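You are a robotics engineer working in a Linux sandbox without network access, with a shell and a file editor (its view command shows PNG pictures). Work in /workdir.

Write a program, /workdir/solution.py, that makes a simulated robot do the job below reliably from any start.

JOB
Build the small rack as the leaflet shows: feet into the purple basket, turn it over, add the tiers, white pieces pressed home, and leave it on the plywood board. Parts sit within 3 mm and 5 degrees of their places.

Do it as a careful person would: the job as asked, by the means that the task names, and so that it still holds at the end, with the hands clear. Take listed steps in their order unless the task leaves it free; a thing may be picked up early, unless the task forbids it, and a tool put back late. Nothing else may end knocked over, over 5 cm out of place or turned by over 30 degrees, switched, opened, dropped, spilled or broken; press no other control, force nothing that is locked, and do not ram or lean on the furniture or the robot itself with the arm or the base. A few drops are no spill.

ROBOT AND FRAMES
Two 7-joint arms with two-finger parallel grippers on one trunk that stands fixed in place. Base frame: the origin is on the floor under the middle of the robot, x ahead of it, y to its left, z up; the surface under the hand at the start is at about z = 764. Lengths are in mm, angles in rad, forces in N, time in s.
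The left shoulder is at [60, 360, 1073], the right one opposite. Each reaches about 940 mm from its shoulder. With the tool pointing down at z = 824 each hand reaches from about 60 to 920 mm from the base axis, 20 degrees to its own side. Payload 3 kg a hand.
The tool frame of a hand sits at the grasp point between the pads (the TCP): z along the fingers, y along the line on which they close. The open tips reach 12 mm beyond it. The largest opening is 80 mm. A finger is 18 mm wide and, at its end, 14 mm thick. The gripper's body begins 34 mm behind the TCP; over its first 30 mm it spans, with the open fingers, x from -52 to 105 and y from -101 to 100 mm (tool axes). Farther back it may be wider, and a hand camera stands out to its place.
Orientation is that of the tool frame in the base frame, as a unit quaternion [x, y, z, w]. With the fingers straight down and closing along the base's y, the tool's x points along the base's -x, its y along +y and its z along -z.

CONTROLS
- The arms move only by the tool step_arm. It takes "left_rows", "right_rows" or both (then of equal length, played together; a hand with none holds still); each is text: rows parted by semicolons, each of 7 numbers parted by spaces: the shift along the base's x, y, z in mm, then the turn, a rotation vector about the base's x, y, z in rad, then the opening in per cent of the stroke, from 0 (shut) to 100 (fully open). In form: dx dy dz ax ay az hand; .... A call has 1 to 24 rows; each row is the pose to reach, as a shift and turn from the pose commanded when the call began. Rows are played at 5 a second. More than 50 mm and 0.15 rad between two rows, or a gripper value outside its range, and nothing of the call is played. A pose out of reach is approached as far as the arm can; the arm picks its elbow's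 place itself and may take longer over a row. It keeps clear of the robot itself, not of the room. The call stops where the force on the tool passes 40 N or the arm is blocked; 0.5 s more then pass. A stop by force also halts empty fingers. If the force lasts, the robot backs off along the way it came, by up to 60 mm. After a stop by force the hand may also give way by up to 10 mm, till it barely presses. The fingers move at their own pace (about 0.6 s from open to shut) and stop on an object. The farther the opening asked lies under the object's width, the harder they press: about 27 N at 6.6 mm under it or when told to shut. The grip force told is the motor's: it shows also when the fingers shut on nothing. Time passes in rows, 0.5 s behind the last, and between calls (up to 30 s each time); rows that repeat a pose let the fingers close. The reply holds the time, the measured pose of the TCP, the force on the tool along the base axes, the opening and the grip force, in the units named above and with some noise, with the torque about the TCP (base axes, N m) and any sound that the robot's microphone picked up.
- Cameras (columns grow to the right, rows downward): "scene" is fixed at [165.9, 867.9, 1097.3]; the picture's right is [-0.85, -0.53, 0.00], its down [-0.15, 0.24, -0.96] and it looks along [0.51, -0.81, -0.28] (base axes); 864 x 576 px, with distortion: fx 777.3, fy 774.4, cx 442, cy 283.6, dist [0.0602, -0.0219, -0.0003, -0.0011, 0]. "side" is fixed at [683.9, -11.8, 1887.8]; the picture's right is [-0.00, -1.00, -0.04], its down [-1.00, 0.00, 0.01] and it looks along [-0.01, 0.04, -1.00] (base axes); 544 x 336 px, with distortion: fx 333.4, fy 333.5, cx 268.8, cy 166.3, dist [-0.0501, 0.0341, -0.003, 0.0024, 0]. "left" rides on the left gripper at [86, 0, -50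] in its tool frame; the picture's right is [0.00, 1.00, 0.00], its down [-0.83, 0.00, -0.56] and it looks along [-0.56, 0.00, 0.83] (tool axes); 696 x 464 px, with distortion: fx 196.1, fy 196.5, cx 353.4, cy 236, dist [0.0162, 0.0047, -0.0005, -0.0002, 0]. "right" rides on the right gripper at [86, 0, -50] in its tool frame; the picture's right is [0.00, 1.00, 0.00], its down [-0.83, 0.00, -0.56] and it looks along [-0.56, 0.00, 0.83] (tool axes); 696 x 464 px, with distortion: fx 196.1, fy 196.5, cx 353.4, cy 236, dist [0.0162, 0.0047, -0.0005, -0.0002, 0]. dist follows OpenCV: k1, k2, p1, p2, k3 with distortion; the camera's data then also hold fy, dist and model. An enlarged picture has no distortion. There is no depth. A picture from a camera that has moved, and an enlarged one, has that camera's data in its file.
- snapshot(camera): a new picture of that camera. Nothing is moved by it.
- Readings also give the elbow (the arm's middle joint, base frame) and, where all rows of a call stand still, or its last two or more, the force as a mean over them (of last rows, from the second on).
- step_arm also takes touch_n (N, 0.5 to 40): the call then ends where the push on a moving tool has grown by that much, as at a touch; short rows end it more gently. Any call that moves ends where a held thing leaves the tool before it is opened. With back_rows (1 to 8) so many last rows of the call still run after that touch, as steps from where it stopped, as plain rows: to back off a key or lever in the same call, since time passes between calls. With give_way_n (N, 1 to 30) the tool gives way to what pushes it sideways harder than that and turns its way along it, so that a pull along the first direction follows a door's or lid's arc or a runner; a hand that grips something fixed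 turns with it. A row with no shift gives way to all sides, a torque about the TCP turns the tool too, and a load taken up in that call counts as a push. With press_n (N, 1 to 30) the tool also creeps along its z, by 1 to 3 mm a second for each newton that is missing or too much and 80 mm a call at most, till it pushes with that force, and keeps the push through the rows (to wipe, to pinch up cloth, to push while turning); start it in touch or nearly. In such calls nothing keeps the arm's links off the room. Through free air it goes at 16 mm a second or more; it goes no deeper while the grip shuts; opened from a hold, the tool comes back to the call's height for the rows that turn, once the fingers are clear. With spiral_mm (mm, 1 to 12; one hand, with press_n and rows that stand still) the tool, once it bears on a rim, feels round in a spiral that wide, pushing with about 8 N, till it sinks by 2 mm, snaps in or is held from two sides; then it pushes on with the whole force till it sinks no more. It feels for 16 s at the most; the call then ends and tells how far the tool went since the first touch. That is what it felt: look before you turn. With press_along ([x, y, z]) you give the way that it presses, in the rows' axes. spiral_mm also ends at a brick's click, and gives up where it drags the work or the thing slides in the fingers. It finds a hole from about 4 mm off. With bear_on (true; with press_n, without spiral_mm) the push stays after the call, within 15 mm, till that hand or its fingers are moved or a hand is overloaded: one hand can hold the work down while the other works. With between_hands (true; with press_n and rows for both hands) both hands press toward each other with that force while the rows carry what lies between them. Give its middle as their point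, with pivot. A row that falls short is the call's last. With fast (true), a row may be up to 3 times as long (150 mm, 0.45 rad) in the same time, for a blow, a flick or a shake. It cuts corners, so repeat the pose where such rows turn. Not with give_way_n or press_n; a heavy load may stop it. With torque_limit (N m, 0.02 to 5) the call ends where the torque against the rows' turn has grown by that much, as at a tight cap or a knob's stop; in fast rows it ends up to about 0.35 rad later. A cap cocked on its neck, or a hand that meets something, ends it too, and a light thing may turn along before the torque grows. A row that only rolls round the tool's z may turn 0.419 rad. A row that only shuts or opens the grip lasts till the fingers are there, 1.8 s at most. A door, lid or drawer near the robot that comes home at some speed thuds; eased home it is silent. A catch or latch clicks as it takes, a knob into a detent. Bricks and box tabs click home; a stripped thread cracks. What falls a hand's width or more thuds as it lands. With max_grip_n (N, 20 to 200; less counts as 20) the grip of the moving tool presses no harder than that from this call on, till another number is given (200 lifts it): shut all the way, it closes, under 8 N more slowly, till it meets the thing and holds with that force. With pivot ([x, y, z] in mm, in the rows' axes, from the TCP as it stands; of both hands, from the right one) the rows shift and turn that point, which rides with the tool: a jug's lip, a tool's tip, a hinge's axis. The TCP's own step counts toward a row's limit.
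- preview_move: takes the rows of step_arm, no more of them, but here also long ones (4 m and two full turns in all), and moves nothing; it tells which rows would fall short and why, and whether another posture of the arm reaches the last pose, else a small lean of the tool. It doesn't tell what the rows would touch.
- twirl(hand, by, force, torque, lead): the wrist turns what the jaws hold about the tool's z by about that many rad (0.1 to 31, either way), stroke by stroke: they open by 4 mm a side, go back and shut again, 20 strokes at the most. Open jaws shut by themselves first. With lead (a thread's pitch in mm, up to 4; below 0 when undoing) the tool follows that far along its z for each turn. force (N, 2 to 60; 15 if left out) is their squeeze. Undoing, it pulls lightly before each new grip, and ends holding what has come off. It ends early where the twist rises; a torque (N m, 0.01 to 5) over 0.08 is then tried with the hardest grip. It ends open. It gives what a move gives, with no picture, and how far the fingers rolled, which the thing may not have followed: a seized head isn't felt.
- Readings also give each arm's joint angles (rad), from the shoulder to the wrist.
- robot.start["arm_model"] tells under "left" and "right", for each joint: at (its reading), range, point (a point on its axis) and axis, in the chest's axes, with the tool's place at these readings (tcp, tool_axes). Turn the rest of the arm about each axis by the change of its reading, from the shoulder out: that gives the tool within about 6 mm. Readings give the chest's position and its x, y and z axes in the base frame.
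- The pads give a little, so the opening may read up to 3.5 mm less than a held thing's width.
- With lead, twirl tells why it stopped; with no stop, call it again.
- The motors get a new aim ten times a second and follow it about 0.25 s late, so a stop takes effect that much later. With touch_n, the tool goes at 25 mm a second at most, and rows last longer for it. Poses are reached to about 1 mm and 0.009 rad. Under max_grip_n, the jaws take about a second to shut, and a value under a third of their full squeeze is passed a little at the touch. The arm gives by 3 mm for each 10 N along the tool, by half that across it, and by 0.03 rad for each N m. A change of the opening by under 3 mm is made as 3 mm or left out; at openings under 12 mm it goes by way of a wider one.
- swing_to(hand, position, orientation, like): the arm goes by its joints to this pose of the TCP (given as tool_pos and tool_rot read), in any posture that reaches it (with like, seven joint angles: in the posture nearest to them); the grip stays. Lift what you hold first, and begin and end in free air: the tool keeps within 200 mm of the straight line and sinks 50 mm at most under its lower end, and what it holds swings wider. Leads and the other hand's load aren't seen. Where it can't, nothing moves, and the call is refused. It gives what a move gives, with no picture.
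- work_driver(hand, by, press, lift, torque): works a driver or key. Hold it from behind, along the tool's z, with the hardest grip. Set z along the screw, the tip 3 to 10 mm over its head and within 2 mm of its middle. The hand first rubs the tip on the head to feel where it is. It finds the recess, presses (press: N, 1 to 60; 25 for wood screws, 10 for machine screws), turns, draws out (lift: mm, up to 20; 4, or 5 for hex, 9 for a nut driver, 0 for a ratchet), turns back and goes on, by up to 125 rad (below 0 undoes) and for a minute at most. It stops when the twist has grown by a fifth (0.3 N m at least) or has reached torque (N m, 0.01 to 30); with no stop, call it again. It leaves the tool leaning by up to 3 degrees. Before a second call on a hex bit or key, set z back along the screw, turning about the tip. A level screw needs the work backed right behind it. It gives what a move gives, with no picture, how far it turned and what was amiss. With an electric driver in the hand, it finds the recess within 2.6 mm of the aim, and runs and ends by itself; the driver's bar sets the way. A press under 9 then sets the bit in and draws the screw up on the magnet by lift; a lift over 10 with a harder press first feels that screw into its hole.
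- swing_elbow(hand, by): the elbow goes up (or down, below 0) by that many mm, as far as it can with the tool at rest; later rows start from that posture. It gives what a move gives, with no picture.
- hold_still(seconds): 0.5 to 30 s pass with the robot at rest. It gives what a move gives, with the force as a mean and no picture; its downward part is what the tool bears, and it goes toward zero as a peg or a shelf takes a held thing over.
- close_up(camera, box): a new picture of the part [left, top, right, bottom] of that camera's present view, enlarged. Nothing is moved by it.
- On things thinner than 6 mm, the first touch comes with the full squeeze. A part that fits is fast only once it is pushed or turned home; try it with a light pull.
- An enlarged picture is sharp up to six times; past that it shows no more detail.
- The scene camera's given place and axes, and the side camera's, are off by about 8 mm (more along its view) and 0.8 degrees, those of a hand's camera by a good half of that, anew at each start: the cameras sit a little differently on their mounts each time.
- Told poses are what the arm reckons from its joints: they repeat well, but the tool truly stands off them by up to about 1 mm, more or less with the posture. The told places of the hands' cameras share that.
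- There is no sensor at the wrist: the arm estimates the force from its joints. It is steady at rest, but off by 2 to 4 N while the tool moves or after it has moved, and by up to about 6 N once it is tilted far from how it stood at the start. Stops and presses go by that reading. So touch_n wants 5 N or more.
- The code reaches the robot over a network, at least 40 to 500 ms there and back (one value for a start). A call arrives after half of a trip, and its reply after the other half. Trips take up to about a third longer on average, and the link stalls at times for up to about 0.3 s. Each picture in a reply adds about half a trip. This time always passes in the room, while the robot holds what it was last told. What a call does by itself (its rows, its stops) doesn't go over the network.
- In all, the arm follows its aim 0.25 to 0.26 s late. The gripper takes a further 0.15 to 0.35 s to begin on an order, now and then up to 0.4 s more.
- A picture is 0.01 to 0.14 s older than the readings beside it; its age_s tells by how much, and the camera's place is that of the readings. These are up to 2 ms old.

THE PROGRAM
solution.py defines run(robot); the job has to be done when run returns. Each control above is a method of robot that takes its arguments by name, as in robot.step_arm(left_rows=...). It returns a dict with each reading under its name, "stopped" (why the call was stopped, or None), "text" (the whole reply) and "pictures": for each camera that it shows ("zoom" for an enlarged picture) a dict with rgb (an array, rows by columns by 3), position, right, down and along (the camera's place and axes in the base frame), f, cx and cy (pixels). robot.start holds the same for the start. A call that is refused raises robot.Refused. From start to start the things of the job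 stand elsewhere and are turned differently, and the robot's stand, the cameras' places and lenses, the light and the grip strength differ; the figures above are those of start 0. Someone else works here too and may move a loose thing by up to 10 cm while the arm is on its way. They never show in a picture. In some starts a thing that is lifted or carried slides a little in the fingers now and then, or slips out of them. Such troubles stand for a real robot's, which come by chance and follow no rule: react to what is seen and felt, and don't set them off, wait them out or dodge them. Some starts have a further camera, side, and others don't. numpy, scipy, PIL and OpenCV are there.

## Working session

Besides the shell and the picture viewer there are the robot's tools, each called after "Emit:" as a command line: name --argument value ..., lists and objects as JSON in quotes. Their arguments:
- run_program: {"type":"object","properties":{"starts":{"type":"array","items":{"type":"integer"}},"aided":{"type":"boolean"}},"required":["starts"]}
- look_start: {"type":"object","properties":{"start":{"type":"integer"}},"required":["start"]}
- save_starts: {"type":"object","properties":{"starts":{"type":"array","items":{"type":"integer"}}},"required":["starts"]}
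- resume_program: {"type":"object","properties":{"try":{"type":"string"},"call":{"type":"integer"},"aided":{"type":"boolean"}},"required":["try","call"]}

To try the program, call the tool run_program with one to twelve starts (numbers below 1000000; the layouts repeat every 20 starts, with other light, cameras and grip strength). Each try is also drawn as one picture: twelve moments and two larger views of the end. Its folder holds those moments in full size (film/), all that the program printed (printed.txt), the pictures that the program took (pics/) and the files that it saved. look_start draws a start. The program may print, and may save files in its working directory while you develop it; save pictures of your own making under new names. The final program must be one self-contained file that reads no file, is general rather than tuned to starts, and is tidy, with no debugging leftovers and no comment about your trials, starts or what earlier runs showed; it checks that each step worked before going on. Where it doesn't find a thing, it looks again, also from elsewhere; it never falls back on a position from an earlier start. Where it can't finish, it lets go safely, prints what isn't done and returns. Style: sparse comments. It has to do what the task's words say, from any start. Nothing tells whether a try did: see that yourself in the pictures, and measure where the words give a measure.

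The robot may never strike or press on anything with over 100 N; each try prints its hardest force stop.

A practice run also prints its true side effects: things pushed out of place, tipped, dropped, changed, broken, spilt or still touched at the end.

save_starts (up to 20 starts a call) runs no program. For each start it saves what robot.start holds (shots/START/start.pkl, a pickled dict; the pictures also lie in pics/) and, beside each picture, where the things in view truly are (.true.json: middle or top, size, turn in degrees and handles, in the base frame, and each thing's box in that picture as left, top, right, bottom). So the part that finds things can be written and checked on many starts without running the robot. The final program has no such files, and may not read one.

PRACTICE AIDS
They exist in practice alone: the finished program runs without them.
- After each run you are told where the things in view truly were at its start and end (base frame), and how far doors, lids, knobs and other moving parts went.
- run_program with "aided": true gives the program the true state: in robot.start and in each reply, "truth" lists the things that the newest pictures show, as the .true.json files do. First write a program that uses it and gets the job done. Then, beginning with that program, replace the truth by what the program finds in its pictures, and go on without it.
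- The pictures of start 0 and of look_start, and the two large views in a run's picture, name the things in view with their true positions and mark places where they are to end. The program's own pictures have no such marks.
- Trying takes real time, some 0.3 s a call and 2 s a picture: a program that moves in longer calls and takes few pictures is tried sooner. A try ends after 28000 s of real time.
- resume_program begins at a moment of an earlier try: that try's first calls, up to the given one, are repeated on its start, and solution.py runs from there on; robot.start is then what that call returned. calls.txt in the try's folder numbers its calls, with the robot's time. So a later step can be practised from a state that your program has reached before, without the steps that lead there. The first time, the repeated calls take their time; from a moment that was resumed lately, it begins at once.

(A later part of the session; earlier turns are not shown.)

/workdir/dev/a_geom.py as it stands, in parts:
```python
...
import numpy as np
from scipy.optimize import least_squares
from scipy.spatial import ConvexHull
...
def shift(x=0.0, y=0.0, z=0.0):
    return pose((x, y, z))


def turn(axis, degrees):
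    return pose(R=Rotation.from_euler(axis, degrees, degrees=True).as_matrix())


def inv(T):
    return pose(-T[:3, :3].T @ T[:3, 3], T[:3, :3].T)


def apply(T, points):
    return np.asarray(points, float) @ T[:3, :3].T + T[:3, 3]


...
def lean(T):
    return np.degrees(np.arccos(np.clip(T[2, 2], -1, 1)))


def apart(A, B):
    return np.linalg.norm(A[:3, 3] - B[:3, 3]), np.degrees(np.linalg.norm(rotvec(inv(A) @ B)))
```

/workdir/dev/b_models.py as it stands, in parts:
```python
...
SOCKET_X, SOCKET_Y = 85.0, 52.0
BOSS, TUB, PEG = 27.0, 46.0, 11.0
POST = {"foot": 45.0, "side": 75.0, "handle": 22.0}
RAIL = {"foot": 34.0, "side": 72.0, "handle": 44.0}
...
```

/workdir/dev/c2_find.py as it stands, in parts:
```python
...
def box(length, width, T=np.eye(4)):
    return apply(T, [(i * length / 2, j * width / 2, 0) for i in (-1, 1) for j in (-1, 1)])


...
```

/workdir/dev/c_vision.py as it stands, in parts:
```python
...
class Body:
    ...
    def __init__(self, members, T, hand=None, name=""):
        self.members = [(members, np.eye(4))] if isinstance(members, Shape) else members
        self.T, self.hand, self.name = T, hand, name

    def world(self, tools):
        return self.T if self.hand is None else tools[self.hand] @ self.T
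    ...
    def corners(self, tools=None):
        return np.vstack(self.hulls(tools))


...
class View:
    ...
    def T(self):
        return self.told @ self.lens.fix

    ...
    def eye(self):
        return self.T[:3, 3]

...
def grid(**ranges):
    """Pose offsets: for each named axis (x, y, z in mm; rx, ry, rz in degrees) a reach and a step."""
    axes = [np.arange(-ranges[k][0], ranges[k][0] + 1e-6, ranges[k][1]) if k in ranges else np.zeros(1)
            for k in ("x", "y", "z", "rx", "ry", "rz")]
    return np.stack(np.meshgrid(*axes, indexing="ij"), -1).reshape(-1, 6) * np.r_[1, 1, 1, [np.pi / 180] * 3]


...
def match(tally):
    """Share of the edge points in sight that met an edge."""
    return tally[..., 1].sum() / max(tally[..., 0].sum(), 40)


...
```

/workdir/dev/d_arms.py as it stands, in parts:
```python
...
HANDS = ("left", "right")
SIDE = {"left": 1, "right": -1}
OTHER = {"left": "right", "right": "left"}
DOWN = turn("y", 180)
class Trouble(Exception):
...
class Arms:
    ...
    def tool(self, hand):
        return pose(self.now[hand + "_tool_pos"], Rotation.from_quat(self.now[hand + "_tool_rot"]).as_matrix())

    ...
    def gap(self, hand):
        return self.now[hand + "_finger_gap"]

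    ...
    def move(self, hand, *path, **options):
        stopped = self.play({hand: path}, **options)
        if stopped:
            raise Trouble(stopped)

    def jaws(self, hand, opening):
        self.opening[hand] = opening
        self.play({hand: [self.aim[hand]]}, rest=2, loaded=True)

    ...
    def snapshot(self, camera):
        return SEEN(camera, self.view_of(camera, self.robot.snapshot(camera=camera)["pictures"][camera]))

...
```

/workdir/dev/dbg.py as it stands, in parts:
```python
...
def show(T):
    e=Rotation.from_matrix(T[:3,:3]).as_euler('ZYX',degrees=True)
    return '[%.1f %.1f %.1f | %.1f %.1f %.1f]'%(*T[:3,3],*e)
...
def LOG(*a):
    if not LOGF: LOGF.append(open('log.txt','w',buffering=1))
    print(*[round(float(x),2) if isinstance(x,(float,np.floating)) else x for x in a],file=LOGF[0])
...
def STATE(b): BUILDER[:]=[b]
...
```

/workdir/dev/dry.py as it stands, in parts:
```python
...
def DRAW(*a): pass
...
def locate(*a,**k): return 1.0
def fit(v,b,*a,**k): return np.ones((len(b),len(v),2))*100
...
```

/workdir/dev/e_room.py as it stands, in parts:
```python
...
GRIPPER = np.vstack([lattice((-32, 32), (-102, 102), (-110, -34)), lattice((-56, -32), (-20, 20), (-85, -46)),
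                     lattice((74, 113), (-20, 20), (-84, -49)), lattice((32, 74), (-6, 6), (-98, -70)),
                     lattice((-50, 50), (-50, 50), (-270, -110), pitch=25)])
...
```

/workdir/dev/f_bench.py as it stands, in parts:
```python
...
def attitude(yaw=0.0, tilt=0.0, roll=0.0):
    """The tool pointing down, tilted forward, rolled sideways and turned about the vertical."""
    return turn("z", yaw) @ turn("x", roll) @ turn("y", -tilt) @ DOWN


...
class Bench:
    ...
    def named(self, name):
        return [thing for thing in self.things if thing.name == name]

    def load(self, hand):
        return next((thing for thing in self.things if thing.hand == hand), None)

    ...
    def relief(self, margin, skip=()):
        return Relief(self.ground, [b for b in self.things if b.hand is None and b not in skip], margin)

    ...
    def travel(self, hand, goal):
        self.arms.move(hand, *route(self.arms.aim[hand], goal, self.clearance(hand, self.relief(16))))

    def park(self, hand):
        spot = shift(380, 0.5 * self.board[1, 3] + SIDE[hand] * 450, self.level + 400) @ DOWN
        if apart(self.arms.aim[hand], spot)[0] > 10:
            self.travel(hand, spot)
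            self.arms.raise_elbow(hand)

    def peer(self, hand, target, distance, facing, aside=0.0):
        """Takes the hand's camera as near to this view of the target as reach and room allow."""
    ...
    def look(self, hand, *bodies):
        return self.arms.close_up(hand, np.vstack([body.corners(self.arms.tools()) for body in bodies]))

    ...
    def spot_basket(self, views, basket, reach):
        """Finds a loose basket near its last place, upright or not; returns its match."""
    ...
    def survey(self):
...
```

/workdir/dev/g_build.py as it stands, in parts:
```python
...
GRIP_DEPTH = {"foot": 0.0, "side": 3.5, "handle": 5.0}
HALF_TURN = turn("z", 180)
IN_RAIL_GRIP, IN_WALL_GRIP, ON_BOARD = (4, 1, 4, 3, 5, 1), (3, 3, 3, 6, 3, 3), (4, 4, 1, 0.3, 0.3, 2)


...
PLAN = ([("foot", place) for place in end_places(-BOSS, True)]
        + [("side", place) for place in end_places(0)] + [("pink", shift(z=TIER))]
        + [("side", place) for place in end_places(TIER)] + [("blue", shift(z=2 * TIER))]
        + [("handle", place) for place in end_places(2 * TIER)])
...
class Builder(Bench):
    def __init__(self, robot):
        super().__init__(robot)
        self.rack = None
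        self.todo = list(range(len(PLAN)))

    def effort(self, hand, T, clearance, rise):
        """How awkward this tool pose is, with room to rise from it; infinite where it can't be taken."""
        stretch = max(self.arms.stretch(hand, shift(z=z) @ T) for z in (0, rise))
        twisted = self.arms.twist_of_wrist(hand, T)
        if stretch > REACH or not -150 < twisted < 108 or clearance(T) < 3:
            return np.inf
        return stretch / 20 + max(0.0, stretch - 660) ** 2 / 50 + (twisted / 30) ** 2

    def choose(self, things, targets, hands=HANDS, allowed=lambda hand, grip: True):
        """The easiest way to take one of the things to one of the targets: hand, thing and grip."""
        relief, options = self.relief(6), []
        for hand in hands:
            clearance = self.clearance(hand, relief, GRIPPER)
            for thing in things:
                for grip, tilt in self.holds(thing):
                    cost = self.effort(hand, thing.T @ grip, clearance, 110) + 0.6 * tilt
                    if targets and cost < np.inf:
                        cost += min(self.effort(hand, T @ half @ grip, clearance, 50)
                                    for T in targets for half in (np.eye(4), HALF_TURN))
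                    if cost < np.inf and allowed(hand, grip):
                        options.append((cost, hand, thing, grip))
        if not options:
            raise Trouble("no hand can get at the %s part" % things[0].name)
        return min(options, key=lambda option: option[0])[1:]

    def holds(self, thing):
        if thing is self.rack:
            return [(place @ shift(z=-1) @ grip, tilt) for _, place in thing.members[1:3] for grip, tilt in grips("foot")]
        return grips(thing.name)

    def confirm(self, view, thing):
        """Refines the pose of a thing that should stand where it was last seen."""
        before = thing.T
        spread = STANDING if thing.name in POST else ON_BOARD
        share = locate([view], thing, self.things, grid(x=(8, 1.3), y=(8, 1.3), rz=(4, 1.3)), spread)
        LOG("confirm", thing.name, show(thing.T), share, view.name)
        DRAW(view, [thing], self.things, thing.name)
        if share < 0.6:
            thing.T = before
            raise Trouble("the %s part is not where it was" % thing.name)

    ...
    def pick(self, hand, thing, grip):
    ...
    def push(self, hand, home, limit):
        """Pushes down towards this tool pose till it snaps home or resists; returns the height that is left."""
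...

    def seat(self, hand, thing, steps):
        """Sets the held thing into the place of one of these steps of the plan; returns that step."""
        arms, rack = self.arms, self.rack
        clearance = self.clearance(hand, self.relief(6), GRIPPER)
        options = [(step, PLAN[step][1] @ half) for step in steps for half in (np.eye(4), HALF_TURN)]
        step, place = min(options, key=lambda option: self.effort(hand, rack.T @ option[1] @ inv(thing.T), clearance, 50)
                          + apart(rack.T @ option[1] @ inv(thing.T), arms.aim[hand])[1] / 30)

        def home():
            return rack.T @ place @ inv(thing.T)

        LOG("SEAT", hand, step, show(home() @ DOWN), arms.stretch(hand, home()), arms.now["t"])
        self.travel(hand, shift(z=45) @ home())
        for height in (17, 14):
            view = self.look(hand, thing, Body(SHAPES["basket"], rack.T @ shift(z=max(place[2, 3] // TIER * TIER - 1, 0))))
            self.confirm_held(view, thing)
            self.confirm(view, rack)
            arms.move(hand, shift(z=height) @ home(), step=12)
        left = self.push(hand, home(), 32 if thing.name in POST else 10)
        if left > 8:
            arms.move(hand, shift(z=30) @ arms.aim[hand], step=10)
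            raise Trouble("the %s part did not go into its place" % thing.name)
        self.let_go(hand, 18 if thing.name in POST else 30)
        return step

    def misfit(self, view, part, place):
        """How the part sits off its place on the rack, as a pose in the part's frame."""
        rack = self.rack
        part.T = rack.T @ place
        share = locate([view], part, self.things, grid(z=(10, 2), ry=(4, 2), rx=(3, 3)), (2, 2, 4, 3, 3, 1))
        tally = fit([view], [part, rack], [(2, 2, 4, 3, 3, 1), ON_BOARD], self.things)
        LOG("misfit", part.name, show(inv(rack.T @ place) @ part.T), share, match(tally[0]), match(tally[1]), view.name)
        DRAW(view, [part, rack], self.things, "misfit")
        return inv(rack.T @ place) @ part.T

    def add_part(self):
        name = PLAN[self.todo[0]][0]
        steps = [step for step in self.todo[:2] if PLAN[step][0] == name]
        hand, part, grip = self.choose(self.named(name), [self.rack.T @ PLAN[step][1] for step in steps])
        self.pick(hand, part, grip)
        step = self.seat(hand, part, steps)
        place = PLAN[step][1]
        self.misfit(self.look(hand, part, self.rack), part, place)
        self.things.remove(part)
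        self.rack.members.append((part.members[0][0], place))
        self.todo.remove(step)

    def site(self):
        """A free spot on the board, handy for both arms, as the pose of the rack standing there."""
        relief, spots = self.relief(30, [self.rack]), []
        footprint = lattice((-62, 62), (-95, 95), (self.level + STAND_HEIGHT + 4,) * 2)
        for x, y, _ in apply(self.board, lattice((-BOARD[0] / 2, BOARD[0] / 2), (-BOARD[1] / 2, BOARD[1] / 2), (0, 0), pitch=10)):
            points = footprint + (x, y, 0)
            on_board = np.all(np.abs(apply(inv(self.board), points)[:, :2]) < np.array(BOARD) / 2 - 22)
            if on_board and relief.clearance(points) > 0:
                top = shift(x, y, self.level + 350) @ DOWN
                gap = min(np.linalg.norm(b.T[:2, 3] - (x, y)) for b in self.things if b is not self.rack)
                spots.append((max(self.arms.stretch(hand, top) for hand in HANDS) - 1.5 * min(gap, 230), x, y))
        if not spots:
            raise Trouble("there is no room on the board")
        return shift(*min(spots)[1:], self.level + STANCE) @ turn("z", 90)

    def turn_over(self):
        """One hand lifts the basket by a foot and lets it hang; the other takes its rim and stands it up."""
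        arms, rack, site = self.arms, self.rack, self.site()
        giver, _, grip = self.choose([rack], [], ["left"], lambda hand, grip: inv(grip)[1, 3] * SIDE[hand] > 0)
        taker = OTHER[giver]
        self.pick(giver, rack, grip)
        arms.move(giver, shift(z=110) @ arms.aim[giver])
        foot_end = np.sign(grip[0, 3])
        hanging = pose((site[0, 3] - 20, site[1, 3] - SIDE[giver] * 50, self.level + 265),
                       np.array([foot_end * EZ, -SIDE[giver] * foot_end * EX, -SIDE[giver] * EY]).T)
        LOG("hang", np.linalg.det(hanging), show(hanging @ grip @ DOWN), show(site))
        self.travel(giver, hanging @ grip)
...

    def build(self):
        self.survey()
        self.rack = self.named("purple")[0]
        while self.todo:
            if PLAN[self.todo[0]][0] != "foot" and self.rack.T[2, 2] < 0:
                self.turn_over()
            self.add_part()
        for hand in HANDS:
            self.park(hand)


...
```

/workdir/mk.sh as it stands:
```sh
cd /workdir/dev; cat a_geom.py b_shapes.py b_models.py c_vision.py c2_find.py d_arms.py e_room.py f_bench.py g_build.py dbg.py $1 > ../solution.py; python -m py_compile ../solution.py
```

```bash
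cd /workdir; python - <<'E'
p='/workdir/dev/g_build.py'; s=open(p).read()
a=s.index('    def choose('); b=s.index('    def holds(')
s=s[:a]+'''    def easiest(self, thing, target, relief, allowed=lambda hand, grip: True):
        """The easiest way to take the thing, and to bring it to the target: effort, hand and grip."""
        options = [(UNREACHABLE, None, None)]
        for hand in HANDS:
            clearance = self.clearance(hand, relief, GRIPPER)
            for grip, tilt in self.holds(thing):
                cost = self.effort(hand, thing.T @ grip, clearance, 110) + 0.6 * tilt
                if target is not None and cost < np.inf:
                    cost += min(self.effort(hand, T @ grip, clearance, 50) for T in (target, target @ HALF_TURN))
                if allowed(hand, grip):
                    options.append((cost, hand, grip))
        return min(options, key=lambda option: option[0])

    def choose(self):
        """The step to do next, with its part, hand and grip; parts are shared out over all their places."""
        name, relief = PLAN[self.todo[0]][0], self.relief(6)
        steps, parts = [step for step in self.todo if PLAN[step][0] == name], self.named(name)
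        ways = [[self.easiest(part, self.rack.T @ PLAN[step][1], relief) for part in parts] for step in steps]
        costs = np.array([[way[0] for way in row] for row in ways]).reshape(len(steps), len(parts))
        now = [np.isclose(PLAN[step][1][2, 3], PLAN[steps[0]][1][2, 3]) for step in steps]
        pairs = [(i, j) for i, j in zip(*linear_sum_assignment(costs)) if now[i] and costs[i, j] < UNREACHABLE]
        if not pairs:
            raise Trouble("no hand can get at a %s part" % name)
        i, j = min(pairs, key=lambda pair: costs[pair])
        return steps[i], parts[j], *ways[i][j][1:]

'''+s[b:]
s=s.replace('HALF_TURN = turn("z", 180)\n','HALF_TURN = turn("z", 180)\nUNREACHABLE = 1e4\n')
s=s.replace('''    def seat(self, hand, thing, steps):
        """Sets the held thing into the place of one of these steps of the plan; returns that step."""''','''    def seat(self, hand, thing, step):
        """Sets the held thing into its place on the rack."""''')
s=s.replace('''        options = [(step, PLAN[step][1] @ half) for step in steps for half in (np.eye(4), HALF_TURN)]
        step, place = min(options, key=lambda option: self.effort(hand, rack.T @ option[1] @ inv(thing.T), clearance, 50)
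                          + apart(rack.T @ option[1] @ inv(thing.T), arms.aim[hand])[1] / 30)
''','''        place = min((PLAN[step][1], PLAN[step][1] @ HALF_TURN),
                    key=lambda T: min(self.effort(hand, rack.T @ T @ inv(thing.T), clearance, 50), UNREACHABLE)
                    + apart(rack.T @ T @ inv(thing.T), arms.aim[hand])[1] / 30)
''').replace("else 30)\n        return step\n","else 30)\n")
s=s.replace('''        name = PLAN[self.todo[0]][0]
        steps = [step for step in self.todo[:2] if PLAN[step][0] == name]
        hand, part, grip = self.choose(self.named(name), [self.rack.T @ PLAN[step][1] for step in steps])
''','''        step, part, hand, grip = self.choose()
''').replace("step = self.seat(hand, part, steps)","self.seat(hand, part, step)")
s=s.replace('''self.choose([rack], [], ["left"], lambda hand, grip: inv(grip)[1, 3] * SIDE[hand] > 0)''','''None''').replace('''giver, _, grip = None''','''_, giver, grip = self.easiest(rack, None, self.relief(6), lambda hand, G: hand == "left" and inv(G)[1, 3] > 0)''')
open(p,'w').write(s)
E
sed -i 's/import least_squares/import least_squares, linear_sum_assignment/' dev/a_geom.py; sh mk.sh; python dev/dry.py 2 7 10 12 16 17 2>&1 | tail -20; grep -m1 hang tmp/mock/log.txt
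```

```text
2 (635, 210) site [-75. -40.] worst 649 Lfo+175/0 Lfo-175/0 Lpu+0/0 Lsi+355/0 Rsi-295/0 Lpi+275/8 Lsi+295/0 Rsi-355/0 Lbl-275/8 Lha+235/0 Rha-235/0 t1
7 (535, 260) site [-75. -50.] worst 630 Lfo+175/0 Lfo-175/0 Lpu+0/0 Lsi-355/0 Lsi+295/0 Lpi+275/8 Lsi+355/0 Lsi-295/0 Lbl-275/8 Lha+235/0 Rha-235/0 t1
10 (735, 210) site [-75. -40.] worst 677 Lfo+175/7 Lfo-175/20 Lpu+0/0 Lsi+295/7 Rsi-355/14 Lpi+275/8 Lsi+355/14 Rsi-295/20 Lbl-275/8 Lha+235/7 Rha-235/28 t1
12 (685, 210) site [-75. -40.] worst 669 Lfo+175/0 Lfo-175/7 Lpu+0/0 Lsi+355/0 Rsi-355/0 Lpi+275/8 Lsi+295/0 Rsi-295/7 Lbl-275/8 Lha+235/0 Rha-235/14 t1
16 (735, 110) site [-75. -40.] worst 667 Lfo+175/7 Rfo-175/20 Lpu+0/7 Lsi+355/7 Rsi-355/7 Lpi+275/8 Lsi+295/7 Rsi-295/7 Rbl-275/8 Lha+235/7 Rha-235/14 t1
17 (685, 160) site [-75. -40.] worst 656 Lfo+175/0 Lfo-175/20 Lpu+0/0 Lsi+295/0 Rsi-355/0 Lpi+275/8 Lsi+355/0 Rsi-295/0 Rbl-275/8 Lha+235/0 Rha-235/7 t1
hang 1.0 [540.0 180.0 1122.0 | 0.0 0.0 -90.0] [560.0 170.0 844.0 | 90.0 0.0 0.0]
```

Emit:
run_program --starts '[21]'

```text
start 21: the program crashed; ended at 282 s after 167 calls; force stops 0; side effects: none; picture: runs/010_start21/film.png
truly, at the start (base frame, mm): plywood board top [585.0, 110.0, 772.0], turned -90.0 degrees; purple basket middle [605.0, 110.0, 795.0], turned -90.0 degrees; small pink basket middle [497.0, 385.0, 795.0], turned -90.0 degrees; small blue basket middle [497.0, -165.0, 795.0], turned -90.0 degrees; small foot panel middle [665.0, 285.0, 801.0], turned -90.0 degrees; small foot panel middle [665.0, -65.0, 801.0], turned -90.0 degrees; small side panel middle [665.0, 405.0, 821.0], turned -90.0 degrees; small side panel middle [665.0, -185.0, 821.0], turned -90.0 degrees; small side panel middle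 [665.0, 465.0, 821.0], turned -90.0 degrees; small side panel middle [665.0, -245.0, 821.0], turned -90.0 degrees; arched handle middle [665.0, 345.0, 800.0], turned -90.0 degrees; arched handle middle [665.0, -125.0, 800.0], turned -90.0 degrees; rack parts board middle [585.0, 110.0, 774.0], turned -90.0 degrees
truly, at the end (base frame, mm): plywood board top [585.0, 110.0, 772.0], turned -90.0 degrees; purple basket middle [512.0, 66.0, 821.0], turned 90.0 degrees; small pink basket middle [502.0, 286.0, 795.0], turned -90.0 degrees; small blue basket middle [497.0, -165.0, 795.0], turned -90.0 degrees; small foot panel middle [512.0, -19.0, 800.0], turned 90.0 degrees; small foot panel middle [512.0, 151.0, 800.0], turned 90.0 degrees; small side panel middle [512.0, 151.0, 881.0], turned -90.0 degrees; small side panel middle [512.0, -19.0, 881.0], turned -90.0 degrees; small side panel middle [665.0, 465.0, 821.0], turned -90.0 degrees; small side panel middle [665.0, -245.0, 821.0], turned -90.0 degrees; arched handle middle [665.0, 345.0, 800.0], turned -90.0 degrees; arched handle middle [665.0, -125.0, 800.0], turned -90.0 degrees; rack parts board middle [585.0, 110.0, 774.0], turned -90.0 degrees
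truly, parts that move: right tool box catch turns from 0 (shut) to 100 (open) degrees: 0 at the start, 0 to 0 on the way, 0 at the end
Traceback (most recent call last):
  File "solution.py", line 1279, in run
    builder.build()
    ~~~~~~~~~~~~~^^
  File "solution.py", line 1271, in build
    self.add_part()
    ~~~~~~~~~~~~~^^
  File "solution.py", line 1208, in add_part
    self.pick(hand, part, grip)
    ~~~~~~~~~^^^^^^^^^^^^^^^^^^
  File "solution.py", line 1140, in pick
    self.confirm(self.look(hand, thing), thing)
    ~~~~~~~~~~~~^^^^^^^^^^^^^^^^^^^^^^^^^^^^^^^
  File "solution.py", line 1114, in confirm
    raise Trouble("the %s part is not where it was" % thing.name)
<run_path>.Trouble: the pink part is not where it was
```

```bash
cd /workdir/runs/010_start21; ls | grep -v '^v0' | tr '\n' ' '; grep -v '^      #' log.txt | grep -v '^calibrate ' | cut -c1-170; grep EXTRA log.txt | sed 's/ p\[.*EXTRA//' | cut -c1-200
```

```text
calls.txt film film.png log.txt pics printed.txt solution.py overview [586.0 111.0 772.0 | 90.0 0.0 0.0] 0.76 {'purple': [0.91, 0.45, 0.45], 'pink': [0.86, 0.32], 'blue': [0.89, 0.33, 0.31]}
calibrated left [496.7 385.1 817.9 | 90.0 0.0 -0.0] 0.95 [ 0.4 -0.1  1.7  2.7 -5.7  0. ]
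calibrated right [496.4 -163.9 818.1 | 90.0 -0.0 -0.0] 0.94 [-1.  -0.7 -2.5 -5.1  3.9  5. ]
spot purple [604.1 110.4 772.6 | 90.0 -0.0 -179.9] [0.0, 0.57, 0.9]
spot pink [496.6 385.3 817.9 | 90.0 0.4 0.0] [0.0, 0.96, 0.49]
spot blue [496.4 -164.2 818.1 | 90.0 -0.2 -0.0] [0.0, 0.97, 0.43]
piece [664.0 285.0 783.9 | 0.0 0.0 0.0] [0.88 0.53 0.63]
piece [664.0 345.0 783.9 | 0.0 0.0 0.0] [0.58 0.57 0.92]
piece [664.0 -63.0 783.9 | 0.0 0.0 0.0] [0.88 0.51 0.63]
piece [664.0 -125.0 783.9 | 0.0 0.0 0.0] [0.58 0.53 0.92]
piece [658.0 -183.0 783.9 | 0.0 0.0 0.0] [0.68 0.81 0.68]
piece [664.0 405.0 783.9 | 0.0 0.0 0.0] [0.72 0.86 0.73]
piece [664.0 465.0 783.9 | 177.0 0.0 0.0] [0.66 0.87 0.68]
piece [666.0 -245.0 783.9 | 3.0 0.0 0.0] [0.63 0.8  0.64]
piece [566.0 -203.0 783.9 | 90.0 0.0 0.0] [0.47 0.45 0.51]
piece [580.0 365.0 783.9 | 156.0 0.0 0.0] [0.45 0.44 0.51]
piece [580.0 305.0 783.9 | 156.0 0.0 0.0] [0.56 0.42 0.45]
piece [466.0 -161.0 783.9 | 90.0 0.0 0.0] [0.51 0.36 0.49]
piece [586.0 -43.0 783.9 | 150.0 0.0 0.0] [0.45 0.36 0.35]
piece foot [664.2 285.0 784.5 | -0.1 -0.1 -0.2] 0.88
piece handle [664.1 345.1 784.4 | -0.0 0.0 0.0] 0.92
piece foot [664.0 -64.3 784.7 | -0.0 -0.0 -0.1] 0.89
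piece handle [664.0 -124.2 784.7 | -0.1 -0.1 0.2] 0.92
piece side [663.7 -184.1 784.2 | -0.1 0.1 -0.1] 0.83
piece side [664.4 404.8 783.9 | -0.0 -0.1 -0.1] 0.88
piece side [664.5 464.7 783.6 | -179.9 -0.1 0.2] 0.87
piece side [664.1 -244.0 783.7 | -0.2 0.1 0.0] 0.83
board [586.0 106.0 771.9 | 90.0 0.0 0.0]
PICK left foot [664.1 285.1 818.5 | -0.1 -0.1 -0.2] 522.56 68.3
confirm foot [664.6 285.0 783.7 | -0.1 0.0 -0.2] 0.96 v027_left
gap 4.8
SEAT left 0 [604.8 195.8 834.3 | -0.1 -0.0 -0.2] 481.74 100.5
held foot [-0.0 0.6 -0.2 | 0.3 0.1 -0.8] 0.95 v028_left
confirm purple [604.4 109.9 771.8 | 90.0 0.0 -180.0] 0.9 v028_left
held foot [-0.0 0.1 0.4 | 0.1 -0.0 -0.0] 0.95 v029_left
confirm purple [604.4 110.0 771.9 | 90.0 0.1 -180.0] 0.94 v029_left
  push [0.3 0.7 9.8] [-0.  0.  2.] 
  push [0.4 0.3 7.8] [-1.  1.  6.] 
  push [ 0.5 -0.5  5.8] [-2.  2.  9.] 
  push [ 0.6 -0.6  4.6] [-4.  1. 15.] 
  push [ 0.7 -0.6  0.2] [ 1.  0. 14.] heard: snap
misfit foot [0.1 0.0 0.4 | -0.0 -0.0 0.3] 0.97 0.97 0.91 v030_left
PICK right foot [663.9 -64.2 818.7 | -0.0 -0.0 -0.1] 586.54 118.9
confirm foot [664.3 -64.0 785.2 | -0.0 -0.2 -0.0] 0.9 v031_right
gap 4.8
SEAT right 1 [603.6 24.4 833.0 | -0.5 0.1 -0.0] 579.31 135.4
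held foot [-0.3 -0.1 -1.1 | -0.2 0.3 -2.0] 0.93 v032_right
confirm purple [604.2 110.4 771.5 | 89.6 -0.1 180.0] 0.91 v032_right
held foot [0.3 -0.2 0.0 | 0.0 0.1 0.1] 0.94 v033_right
confirm purple [604.4 110.1 771.7 | 89.5 -0.0 -180.0] 0.93 v033_right
  push [0.3 0.1 9.6] [0. 0. 2.] 
  push [0.3 0.2 6.8] [-1. -0.  5.] 
  push [0.6 0.1 5.3] [-2. -1. 10.] 
  push [0.3 0.2 4.2] [-1. -1. 14.] 
  push [0.5 0.5 0.3] [-1.  1. 15.] heard: snap
misfit foot [-0.3 -0.1 1.4 | 0.1 0.1 -0.3] 0.89 0.86 0.89 v034_right
PICK left purple [603.8 25.5 831.9 | -0.4 -0.0 0.1] 551.36 153.5
confirm purple [604.6 109.6 771.6 | 89.6 0.1 -180.0] 0.94 v035_left
gap 5.2
hang 1.0 [491.0 76.0 1121.9 | 0.0 0.0 -90.0] [511.0 66.0 843.9 | 90.0 0.0 0.0]
held purple [-2.8 -0.2 5.4 | -0.2 -3.8 -0.2] 0.89 v036_right
held purple [0.3 0.1 0.5 | -0.0 0.0 -0.0] 0.91 v037_right
held purple [0.6 0.3 -1.4 | -0.5 0.7 -0.8] 0.89 v038_right
set down stopped in row 7 (right hand): the force on the tool changed by as much as was asked; the commanded pose now lies on the row's line, as far along as the tool got
confirm purple [510.7 65.8 844.7 | -90.2 -0.0 0.0] 0.91 v039_right
PICK left side [664.3 404.9 852.4 | -0.0 -0.1 -0.1] 517.96 204.5
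confirm side [664.8 404.8 783.8 | -0.1 0.0 -0.1] 0.91 v040_left
gap 5.2
SEAT left 3 [511.1 150.9 913.3 | -0.5 0.3 -0.1] 412.64 220.1
held side [0.1 0.2 -0.2 | 0.0 0.1 -0.6] 0.94 v041_left
confirm purple [510.7 65.6 844.0 | -90.3 -0.2 0.1] 0.93 v041_left
held side [-0.2 -0.3 0.3 | -0.1 0.0 0.0] 0.94 v042_left
confirm purple [510.8 65.4 843.9 | -90.3 -0.4 0.1] 0.98 v042_left
  push [ 0.7 -0.  10. ] [ 0. -1.  3.] 
  push [0.1 0.2 8.1] [-0. -0.  7.] 
  push [ 0.4 -0.7  5.6] [-1.  0. 12.] 
  push [ 0.5 -0.6  4.7] [-1. -0. 16.] 
  push [ 0.5 -0.2  0.4] [-1. -1. 18.] heard: snap
misfit side [-0.0 0.1 0.8 | 0.0 0.1 -0.4] 0.91 0.91 0.94 v043_left
PICK right side [663.8 -183.9 852.7 | -0.1 0.1 -0.1] 541.62 239.1
confirm side [664.4 -184.2 784.3 | 0.0 0.1 -0.0] 0.85 v044_right
gap 5.2
SEAT right 2 [510.8 -18.0 912.8 | -0.4 -0.0 -0.5] 481.42 253.8
held side [0.0 -0.2 -0.0 | -0.1 -0.1 -1.3] 0.89 v045_right
confirm purple [510.9 66.4 844.0 | -90.4 -0.0 -0.0] 0.95 v045_right
held side [-0.4 0.8 0.4 | 0.0 0.1 0.1] 0.95 v046_right
confirm purple [510.9 66.6 844.1 | -90.3 0.1 -0.0] 0.95 v046_right
  push [0.2 0.4 9.8] [ 0. -1.  5.] 
  push [-0.1  0.3  7.7] [-1. -1. 11.] 
  push [0.3 0.4 5.9] [-1. -1. 15.] 
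  push [ 0.6 -0.1  2.5] [-1.  0. 18.] 
  push [0.5 0.4 0.5] [-0. -1. 22.] heard: snap
misfit side [0.4 0.0 0.8 | -0.1 -0.2 0.3] 0.9 0.9 0.91 v047_right
PICK left pink [441.1 385.2 809.9 | -90.0 -0.4 9.0] 272.67 272.5
confirm pink [501.5 384.2 817.7 | 89.7 0.4 0.1] 0.38 v048_left
      #66 t114 l ['heard: snap']
      #88 t149 r ['heard: snap']
      #116 t201 r ["stopped in row 7 (right hand): the force on the tool changed by as much as was asked; the commanded pose now lies on the row's line, as far along as the tool got"]
      #137 t235 l ['heard: snap']
      #159 t268 r ['heard: snap']
```

View /workdir/runs/010_start21/film.png

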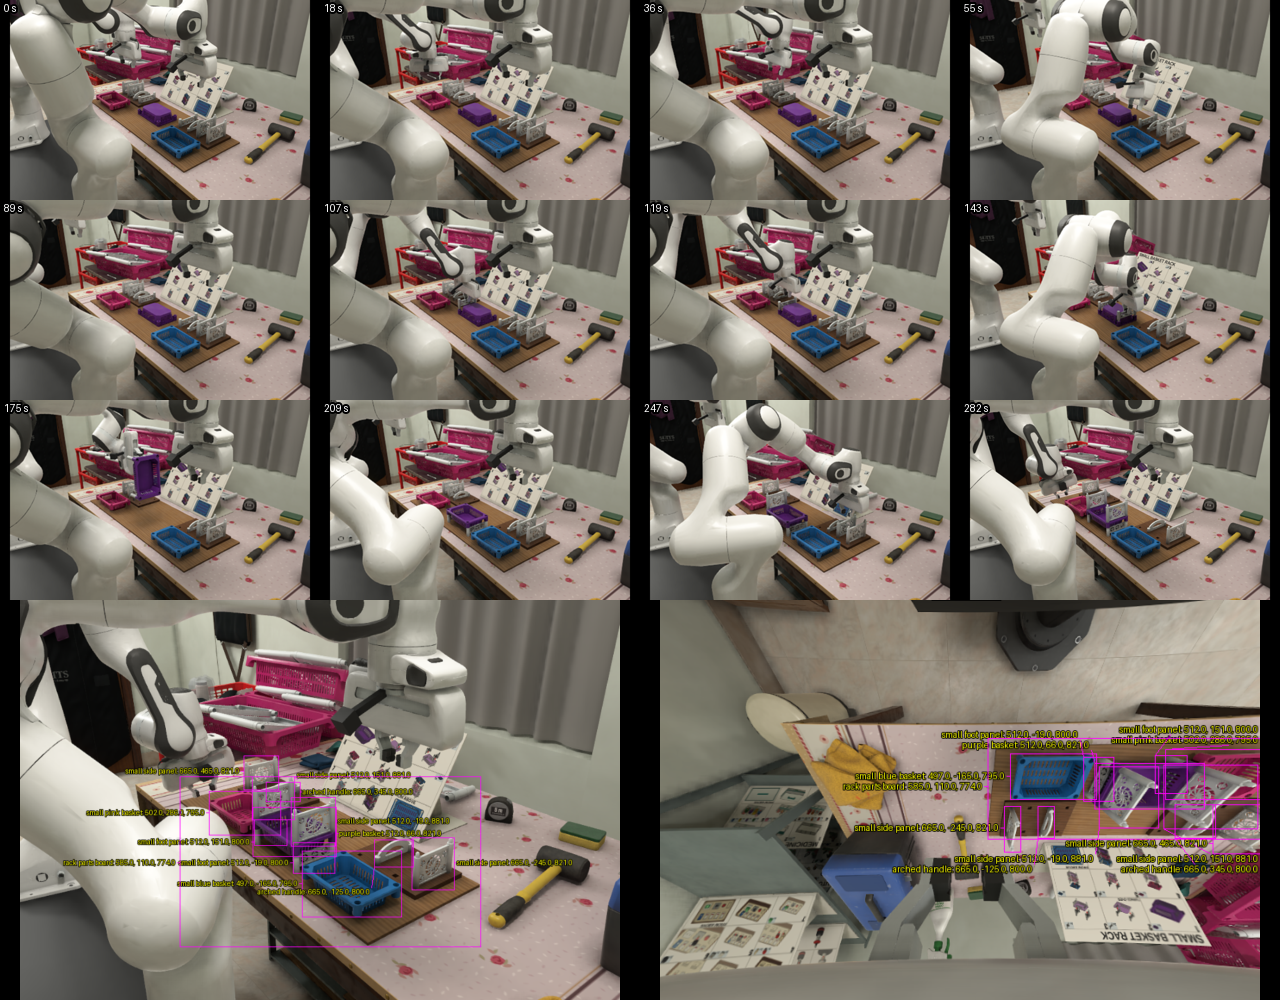

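```bash
cd /workdir; python - <<'E'
p='/workdir/dev/c_vision.py'; s=open(p).read()
s=s.replace("self.T, self.hand, self.name = T, hand, name\n","self.T, self.hand, self.name = T, hand, name\n        self.lost = False\n")
open(p,'w').write(s)

p='/workdir/dev/g_build.py'; s=open(p).read()
s=s.replace('''            thing.T = before
            raise Trouble("the %s part is not where it was" % thing.name)''','''            thing.T, thing.lost = before, True
            raise Trouble("the %s part is not where it was" % thing.name)''')
a=s.index('    def misfit('); b=s.index('    def site(')
s=s[:a]+'''    def gaps_at_corners(self, view, part, place):
        """How high each of the part's pegs or sockets stands over its place, and how far it is off sideways."""
        rack, spread = self.rack, (2, 2, 4, 3, 3, 1)
        part.T = rack.T @ place
        locate([view], part, self.things, grid(z=(10, 2), ry=(4, 2), rx=(3, 3)), spread)
        tally = fit([view], [part, rack], [spread, ON_BOARD], self.things)
        LOG("misfit", part.name, show(inv(rack.T @ place) @ part.T), match(tally[0]), match(tally[1]), view.name)
        DRAW(view, [part, rack], self.things, "misfit")
        if min(match(tally[0]), match(tally[1])) < 0.55:
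            raise Trouble("the %s part is not seen in its place" % part.name)
        joints = box(2 * SOCKET_Y, 0) if part.name in POST else box(2 * SOCKET_X, 2 * SOCKET_Y)
        off = apply(inv(rack.T @ place) @ part.T, joints) - joints
        return joints, off[:, 2], np.linalg.norm(off[:, :2], axis=1).max()

    def press(self, hand, spot):
        """Presses on this spot, a pose with its x along a rail or rim, with shut fingers."""
        clearance = self.clearance(hand, self.relief(6), GRIPPER)
        home = min((spot @ shift(z=12 + 0.1 * tilt) @ attitude(yaw, tilt) for yaw in (0, 180) for tilt in (0, 10, 20)),
                   key=lambda T: min(self.effort(hand, T, clearance, 40), UNREACHABLE) + lean(T @ DOWN))
        self.arms.opening[hand] = 0
        self.travel(hand, shift(z=25) @ home)
        self.push(hand, home, 34)
        self.arms.opening[hand] = 24
        self.arms.move(hand, shift(z=40) @ home, step=15)

    def secure(self):
        """Sees that the part that was set in last is home, pressing it further if need be."""
        step, part, hand = self.unchecked
        place = PLAN[step][1]
        for last in (False, False, True):
            joints, heights, aside = self.gaps_at_corners(self.look(hand, part, self.rack), part, place)
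            if heights.max() < 2.0 and aside < 2.5:
                break
            if last or heights.max() > PEG - 1:
                raise Trouble("the %s part is not home" % part.name)
            high = joints[heights.argmax()]
            if part.name in POST:
                self.press(hand, self.rack.T @ place @ shift(high[0] * 0.4 * (np.ptp(heights) > 1.5 and part.name != "handle"), 0, RAIL[part.name]))
            else:
                self.press(hand, self.rack.T @ place @ shift(x=high[0]) @ turn("z", 90))
        self.things.remove(part)
        self.rack.members.append((part.members[0][0], place))
        self.todo.remove(step)
        self.unchecked = None

    def add_part(self):
        if self.carrying is None:
            step, part, hand, grip = self.choose()
            self.pick(hand, part, grip)
            self.carrying = step, part, hand
        step, part, hand = self.carrying
        self.seat(hand, part, step)
        self.carrying, self.unchecked = None, self.carrying

'''+s[b:]
s=s.replace("        self.todo = list(range(len(PLAN)))\n","        self.todo = list(range(len(PLAN)))\n        self.carrying = self.unchecked = None\n")
a=s.index('    def build(')
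s=s[:a]+'''    def refind(self, thing):
        """Looks for a basket, or the rack, around its last place and then farther off."""
        free = [hand for hand in HANDS if not self.load(hand)]
        for yaw, reach in ((0, 170), (35, 250), (-35, 500)):
            hand = min(free, key=lambda h: np.linalg.norm(self.arms.shoulder[h][:2] - thing.T[:2, 3]))
            self.park(OTHER[hand])
            self.peer(hand, np.r_[thing.T[:2, 3], self.level], 400, attitude(yaw, -15))
            if self.spot_basket([self.arms.snapshot(hand)], thing, reach) > 0.5:
                self.peer(hand, thing.corners().mean(0), 260, attitude(yaw, -15))
                if self.spot_basket([self.look(hand, thing)], thing, 20) > 0.7:
                    thing.lost = False
                    return
        raise Trouble("the %s part was not found again" % thing.name)

    def recover(self):
        arms = self.arms
        for hand in HANDS:
            thing = self.load(hand)
            if thing and arms.gap(hand) < 1.5:
                thing.T, thing.hand, thing.lost = arms.tool(hand) @ thing.T, None, True
                self.carrying = None
                LOG("DROPPED", thing.name, show(thing.T), arms.heard)
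                for camera in arms.lenses:
                    arms.snapshot(camera)
                if thing.name in POST or thing is self.rack:
                    raise SystemExit
            if not self.load(hand) and arms.opening[hand] < 20:
                arms.jaws(hand, 24)
        for hand in HANDS:
            if self.load(hand):
                self.park(hand)
        for thing in self.things:
            if thing.lost:
                self.refind(thing)

    def advance(self):
        if self.unchecked:
            self.secure()
        elif PLAN[self.todo[0]][0] != "foot" and (self.rack.hand or self.rack.T[2, 2] < 0):
            self.turn_over()
        else:
            self.add_part()

    def build(self):
        self.survey()
        self.rack = self.named("purple")[0]
        troubles, upset = 0, False
        while self.todo:
            try:
                if upset:
                    self.recover()
                upset = False
                self.advance()
            except Trouble as trouble:
                print("Trouble:", trouble)
                LOG("TROUBLE", trouble)
                troubles, upset = troubles + 1, True
                if troubles > 4:
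                    raise
        for hand in HANDS:
            self.park(hand)


def run(robot):
    builder = Builder(robot)
    STATE(builder)
    try:
        builder.build()
    except (Trouble, SystemExit):
        print("not done")
    print("end", builder.arms.now["t"], round(time.time() - T00))
'''
open(p,'w').write(s)

p='/workdir/dev/f_bench.py'; s=open(p).read()
s=s.replace("if b.hand is None and b not in skip]","if b.hand is None and not b.lost and b not in skip]")
open(p,'w').write(s)
E
sh mk.sh; python dev/dry.py 10
```

```text
10 (735, 210) site [-75. -40.] worst 677 Lfo+175/7 Lfo-175/20 Lpu+0/0 Lsi+295/7 Rsi-355/14 Lpi+275/8 Lsi+355/14 Rsi-295/20 Lbl-275/8 Lha+235/7 Rha-235/28 t1
```

Emit:
run_program --starts '[21,30,22,23]'

```text
start 21: the program ran to its end; ended at 500 s after 300 calls; force stops 0; side effects: none; picture: runs/011_start21/film.png
truly, at the start (base frame, mm): plywood board top [585.0, 110.0, 772.0], turned -90.0 degrees; purple basket middle [605.0, 110.0, 795.0], turned -90.0 degrees; small pink basket middle [497.0, 385.0, 795.0], turned -90.0 degrees; small blue basket middle [497.0, -165.0, 795.0], turned -90.0 degrees; small foot panel middle [665.0, 285.0, 801.0], turned -90.0 degrees; small foot panel middle [665.0, -65.0, 801.0], turned -90.0 degrees; small side panel middle [665.0, 405.0, 821.0], turned -90.0 degrees; small side panel middle [665.0, -185.0, 821.0], turned -90.0 degrees; small side panel middle [665.0, 465.0, 821.0], turned -90.0 degrees; small side panel middle [665.0, -245.0, 821.0], turned -90.0 degrees; arched handle middle [665.0, 345.0, 800.0], turned -90.0 degrees; arched handle middle [665.0, -125.0, 800.0], turned -90.0 degrees; rack parts board middle [585.0, 110.0,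 774.0], turned -90.0 degrees
truly, at the end (base frame, mm): plywood board top [585.0, 110.0, 772.0], turned -90.0 degrees; purple basket middle [514.0, 73.0, 821.0], turned 90.0 degrees; small pink basket middle [515.0, 73.0, 923.0], turned -90.0 degrees; small blue basket middle [515.0, 73.0, 1025.0], turned -90.0 degrees; small foot panel middle [515.0, -12.0, 800.0], turned 90.0 degrees; small foot panel middle [514.0, 158.0, 800.0], turned 90.0 degrees; small side panel middle [514.0, 158.0, 881.0], turned -90.0 degrees; small side panel middle [515.0, -12.0, 983.0], turned -90.0 degrees; small side panel middle [515.0, 158.0, 983.0], turned -90.0 degrees; small side panel middle [515.0, -12.0, 881.0], turned -90.0 degrees; arched handle middle [515.0, 158.0, 1064.0], turned -90.0 degrees; arched handle middle [515.0, -12.0, 1064.0], turned -90.0 degrees
truly, parts that move: right tool box catch turns from 0 (shut) to 100 (open) degrees: 0 at the start, 0 to 0 on the way, 0 at the end
end 499.6 883

start 30: the program ran to its end; ended at 571 s after 300 calls; force stops 0; side effects: none; picture: runs/011_start30/film.png
truly, at the start (base frame, mm): plywood board top [735.0, 210.0, 772.0], turned -90.0 degrees; purple basket middle [755.0, 210.0, 795.0], turned -90.0 degrees; small pink basket middle [647.0, 485.0, 795.0], turned -90.0 degrees; small blue basket middle [647.0, -65.0, 795.0], turned -90.0 degrees; small foot panel middle [815.0, 385.0, 801.0], turned -90.0 degrees; small foot panel middle [815.0, 35.0, 801.0], turned -90.0 degrees; small side panel middle [815.0, 505.0, 821.0], turned -90.0 degrees; small side panel middle [815.0, -85.0, 821.0], turned -90.0 degrees; small side panel middle [815.0, 565.0, 821.0], turned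 -90.0 degrees; small side panel middle [815.0, -145.0, 821.0], turned -90.0 degrees; arched handle middle [815.0, 445.0, 800.0], turned -90.0 degrees; arched handle middle [815.0, -25.0, 800.0], turned -90.0 degrees; rack parts board middle [735.0, 210.0, 774.0], turned -90.0 degrees
truly, at the end (base frame, mm): plywood board top [735.0, 210.0, 772.0], turned -90.0 degrees; purple basket middle [663.0, 166.0, 821.0], turned 89.0 degrees; small pink basket middle [663.0, 166.0, 923.0], turned -91.0 degrees; small blue basket middle [663.0, 166.0, 1025.0], turned -91.0 degrees; small foot panel middle [664.0, 251.0, 800.0], turned 89.0 degrees; small foot panel middle [662.0, 81.0, 800.0], turned 89.0 degrees; small side panel middle [664.0, 251.0, 881.0], turned -91.0 degrees; small side panel middle [662.0, 81.0, 983.0], turned -91.0 degrees; small side panel middle [664.0, 251.0, 983.0], turned -91.0 degrees; small side panel middle [662.0, 81.0, 881.0], turned -91.0 degrees; arched handle middle [665.0, 251.0, 1064.0], turned -91.0 degrees; arched handle middle [662.0, 81.0, 1064.0], turned -91.0 degrees
truly, parts that move: right tool box catch turns from 0 (shut) to 100 (open) degrees: 0 at the start, 0 to 0 on the way, 0 at the end
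end 570.7 987

start 22: the program ran to its end; ended at 549 s after 310 calls; force stops 0; side effects: none; picture: runs/011_start22/film.png
truly, at the start (base frame, mm): plywood board top [635.0, 210.0, 772.0], turned -90.0 degrees; purple basket middle [655.0, 210.0, 795.0], turned -90.0 degrees; small pink basket middle [547.0, 485.0, 795.0], turned -90.0 degrees; small blue basket middle [547.0, -65.0, 795.0], turned -90.0 degrees; small foot panel middle [715.0, 385.0, 801.0], turned -90.0 degrees; small foot panel middle [715.0, 35.0, 801.0], turned -90.0 degrees; small side panel middle [715.0, 505.0, 821.0], turned -90.0 degrees; small side panel middle [715.0, -85.0, 821.0], turned -90.0 degrees; small side panel middle [715.0, 565.0, 821.0], turned -90.0 degrees; small side panel middle [715.0, -145.0, 821.0], turned -90.0 degrees; arched handle middle [715.0, 445.0, 800.0], turned -90.0 degrees; arched handle middle [715.0, -25.0, 800.0], turned -90.0 degrees; rack parts board middle [635.0, 210.0, 774.0], turned -90.0 degrees; rack leaflet middle [963.0, 148.0, 897.0], turned -92.0 degrees
truly, at the end (base frame, mm): plywood board top [635.0, 210.0, 772.0], turned -90.0 degrees; purple basket middle [560.0, 161.0, 821.0], turned 90.0 degrees; small pink basket middle [560.0, 161.0, 923.0], turned -90.0 degrees; small blue basket middle [560.0, 161.0, 1025.0], turned -90.0 degrees; small foot panel middle [560.0, 76.0, 800.0], turned 90.0 degrees; small foot panel middle [560.0, 246.0, 800.0], turned 90.0 degrees; small side panel middle [560.0, 246.0, 881.0], turned -90.0 degrees; small side panel middle [561.0, 76.0, 983.0], turned -90.0 degrees; small side panel middle [560.0, 246.0, 983.0], turned -90.0 degrees; small side panel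 middle [560.0, 76.0, 881.0], turned -90.0 degrees; arched handle middle [560.0, 246.0, 1064.0], turned -90.0 degrees; arched handle middle [561.0, 76.0, 1064.0], turned -90.0 degrees
truly, parts that move: right tool box catch turns from 0 (shut) to 100 (open) degrees: 0 at the start, 0 to 0 on the way, 0 at the end
end 548.8 978

start 23: the program ran to its end; ended at 487 s after 342 calls; force stops 0; side effects: none; picture: runs/011_start23/film.png
truly, at the start (base frame, mm): plywood board top [635.0, 160.0, 772.0], turned -90.0 degrees; purple basket middle [655.0, 160.0, 795.0], turned -90.0 degrees; small pink basket middle [547.0, 435.0, 795.0], turned -90.0 degrees; small blue basket middle [547.0, -115.0, 795.0], turned -90.0 degrees; small foot panel middle [715.0, 335.0, 801.0], turned -90.0 degrees; small foot panel middle [715.0, -15.0, 801.0], turned -90.0 degrees; small side panel middle [715.0, 455.0, 821.0], turned -90.0 degrees; small side panel middle [715.0, -135.0, 821.0], turned -90.0 degrees; small side panel middle [715.0, 515.0, 821.0], turned -90.0 degrees; small side panel middle [715.0, -195.0, 821.0], turned -90.0 degrees; arched handle middle [715.0, 395.0, 800.0], turned -90.0 degrees; arched handle middle [715.0, -75.0, 800.0], turned -90.0 degrees; rack parts board middle [635.0, 160.0, 774.0], turned -90.0 degrees; right tool box catch middle [838.0, -527.0, 896.0], turned to 0.0 degrees (shut 0.0, open 100.0); rack leaflet middle [956.0, 196.0, 897.0], turned -94.0 degrees; yellow t-shirt middle [562.0, -650.0, 786.0], its own corners (two of the hem, then the upper outer ends) [[511.0, -673.0, 767.0], [566.0, -644.0, 766.0], [594.0, -712.0, 765.0], [518.0, -535.0, 765.0]], the middle of its top edge [607.0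, -615.0, 766.0], 22% lying open
truly, at the end (base frame, mm): plywood board top [635.0, 160.0, 772.0], turned -90.0 degrees; purple basket middle [557.0, 118.0, 821.0], turned 91.0 degrees; small pink basket middle [557.0, 119.0, 923.0], turned -89.0 degrees; small blue basket middle [558.0, 119.0, 1025.0], turned -89.0 degrees; small foot panel middle [558.0, 33.0, 800.0], turned 91.0 degrees; small foot panel middle [557.0, 203.0, 800.0], turned 91.0 degrees; small side panel middle [557.0, 203.0, 881.0], turned -89.0 degrees; small side panel middle [558.0, 33.0, 881.0], turned -89.0 degrees; small side panel middle [557.0, 204.0, 983.0], turned -89.0 degrees; small side panel middle [558.0, 34.0, 983.0], turned -89.0 degrees; arched handle middle [557.0, 204.0, 1064.0], turned -89.0 degrees; arched handle middle [559.0, 34.0, 1064.0], turned -89.0 degrees
truly, parts that move: right tool box catch turns from 0 (shut) to 100 (open) degrees: 0 at the start, 0 to 0 on the way, 0 at the end
Trouble: the pink part did not go into its place
Trouble: the pink part did not go into its place
end 487.0 912
```

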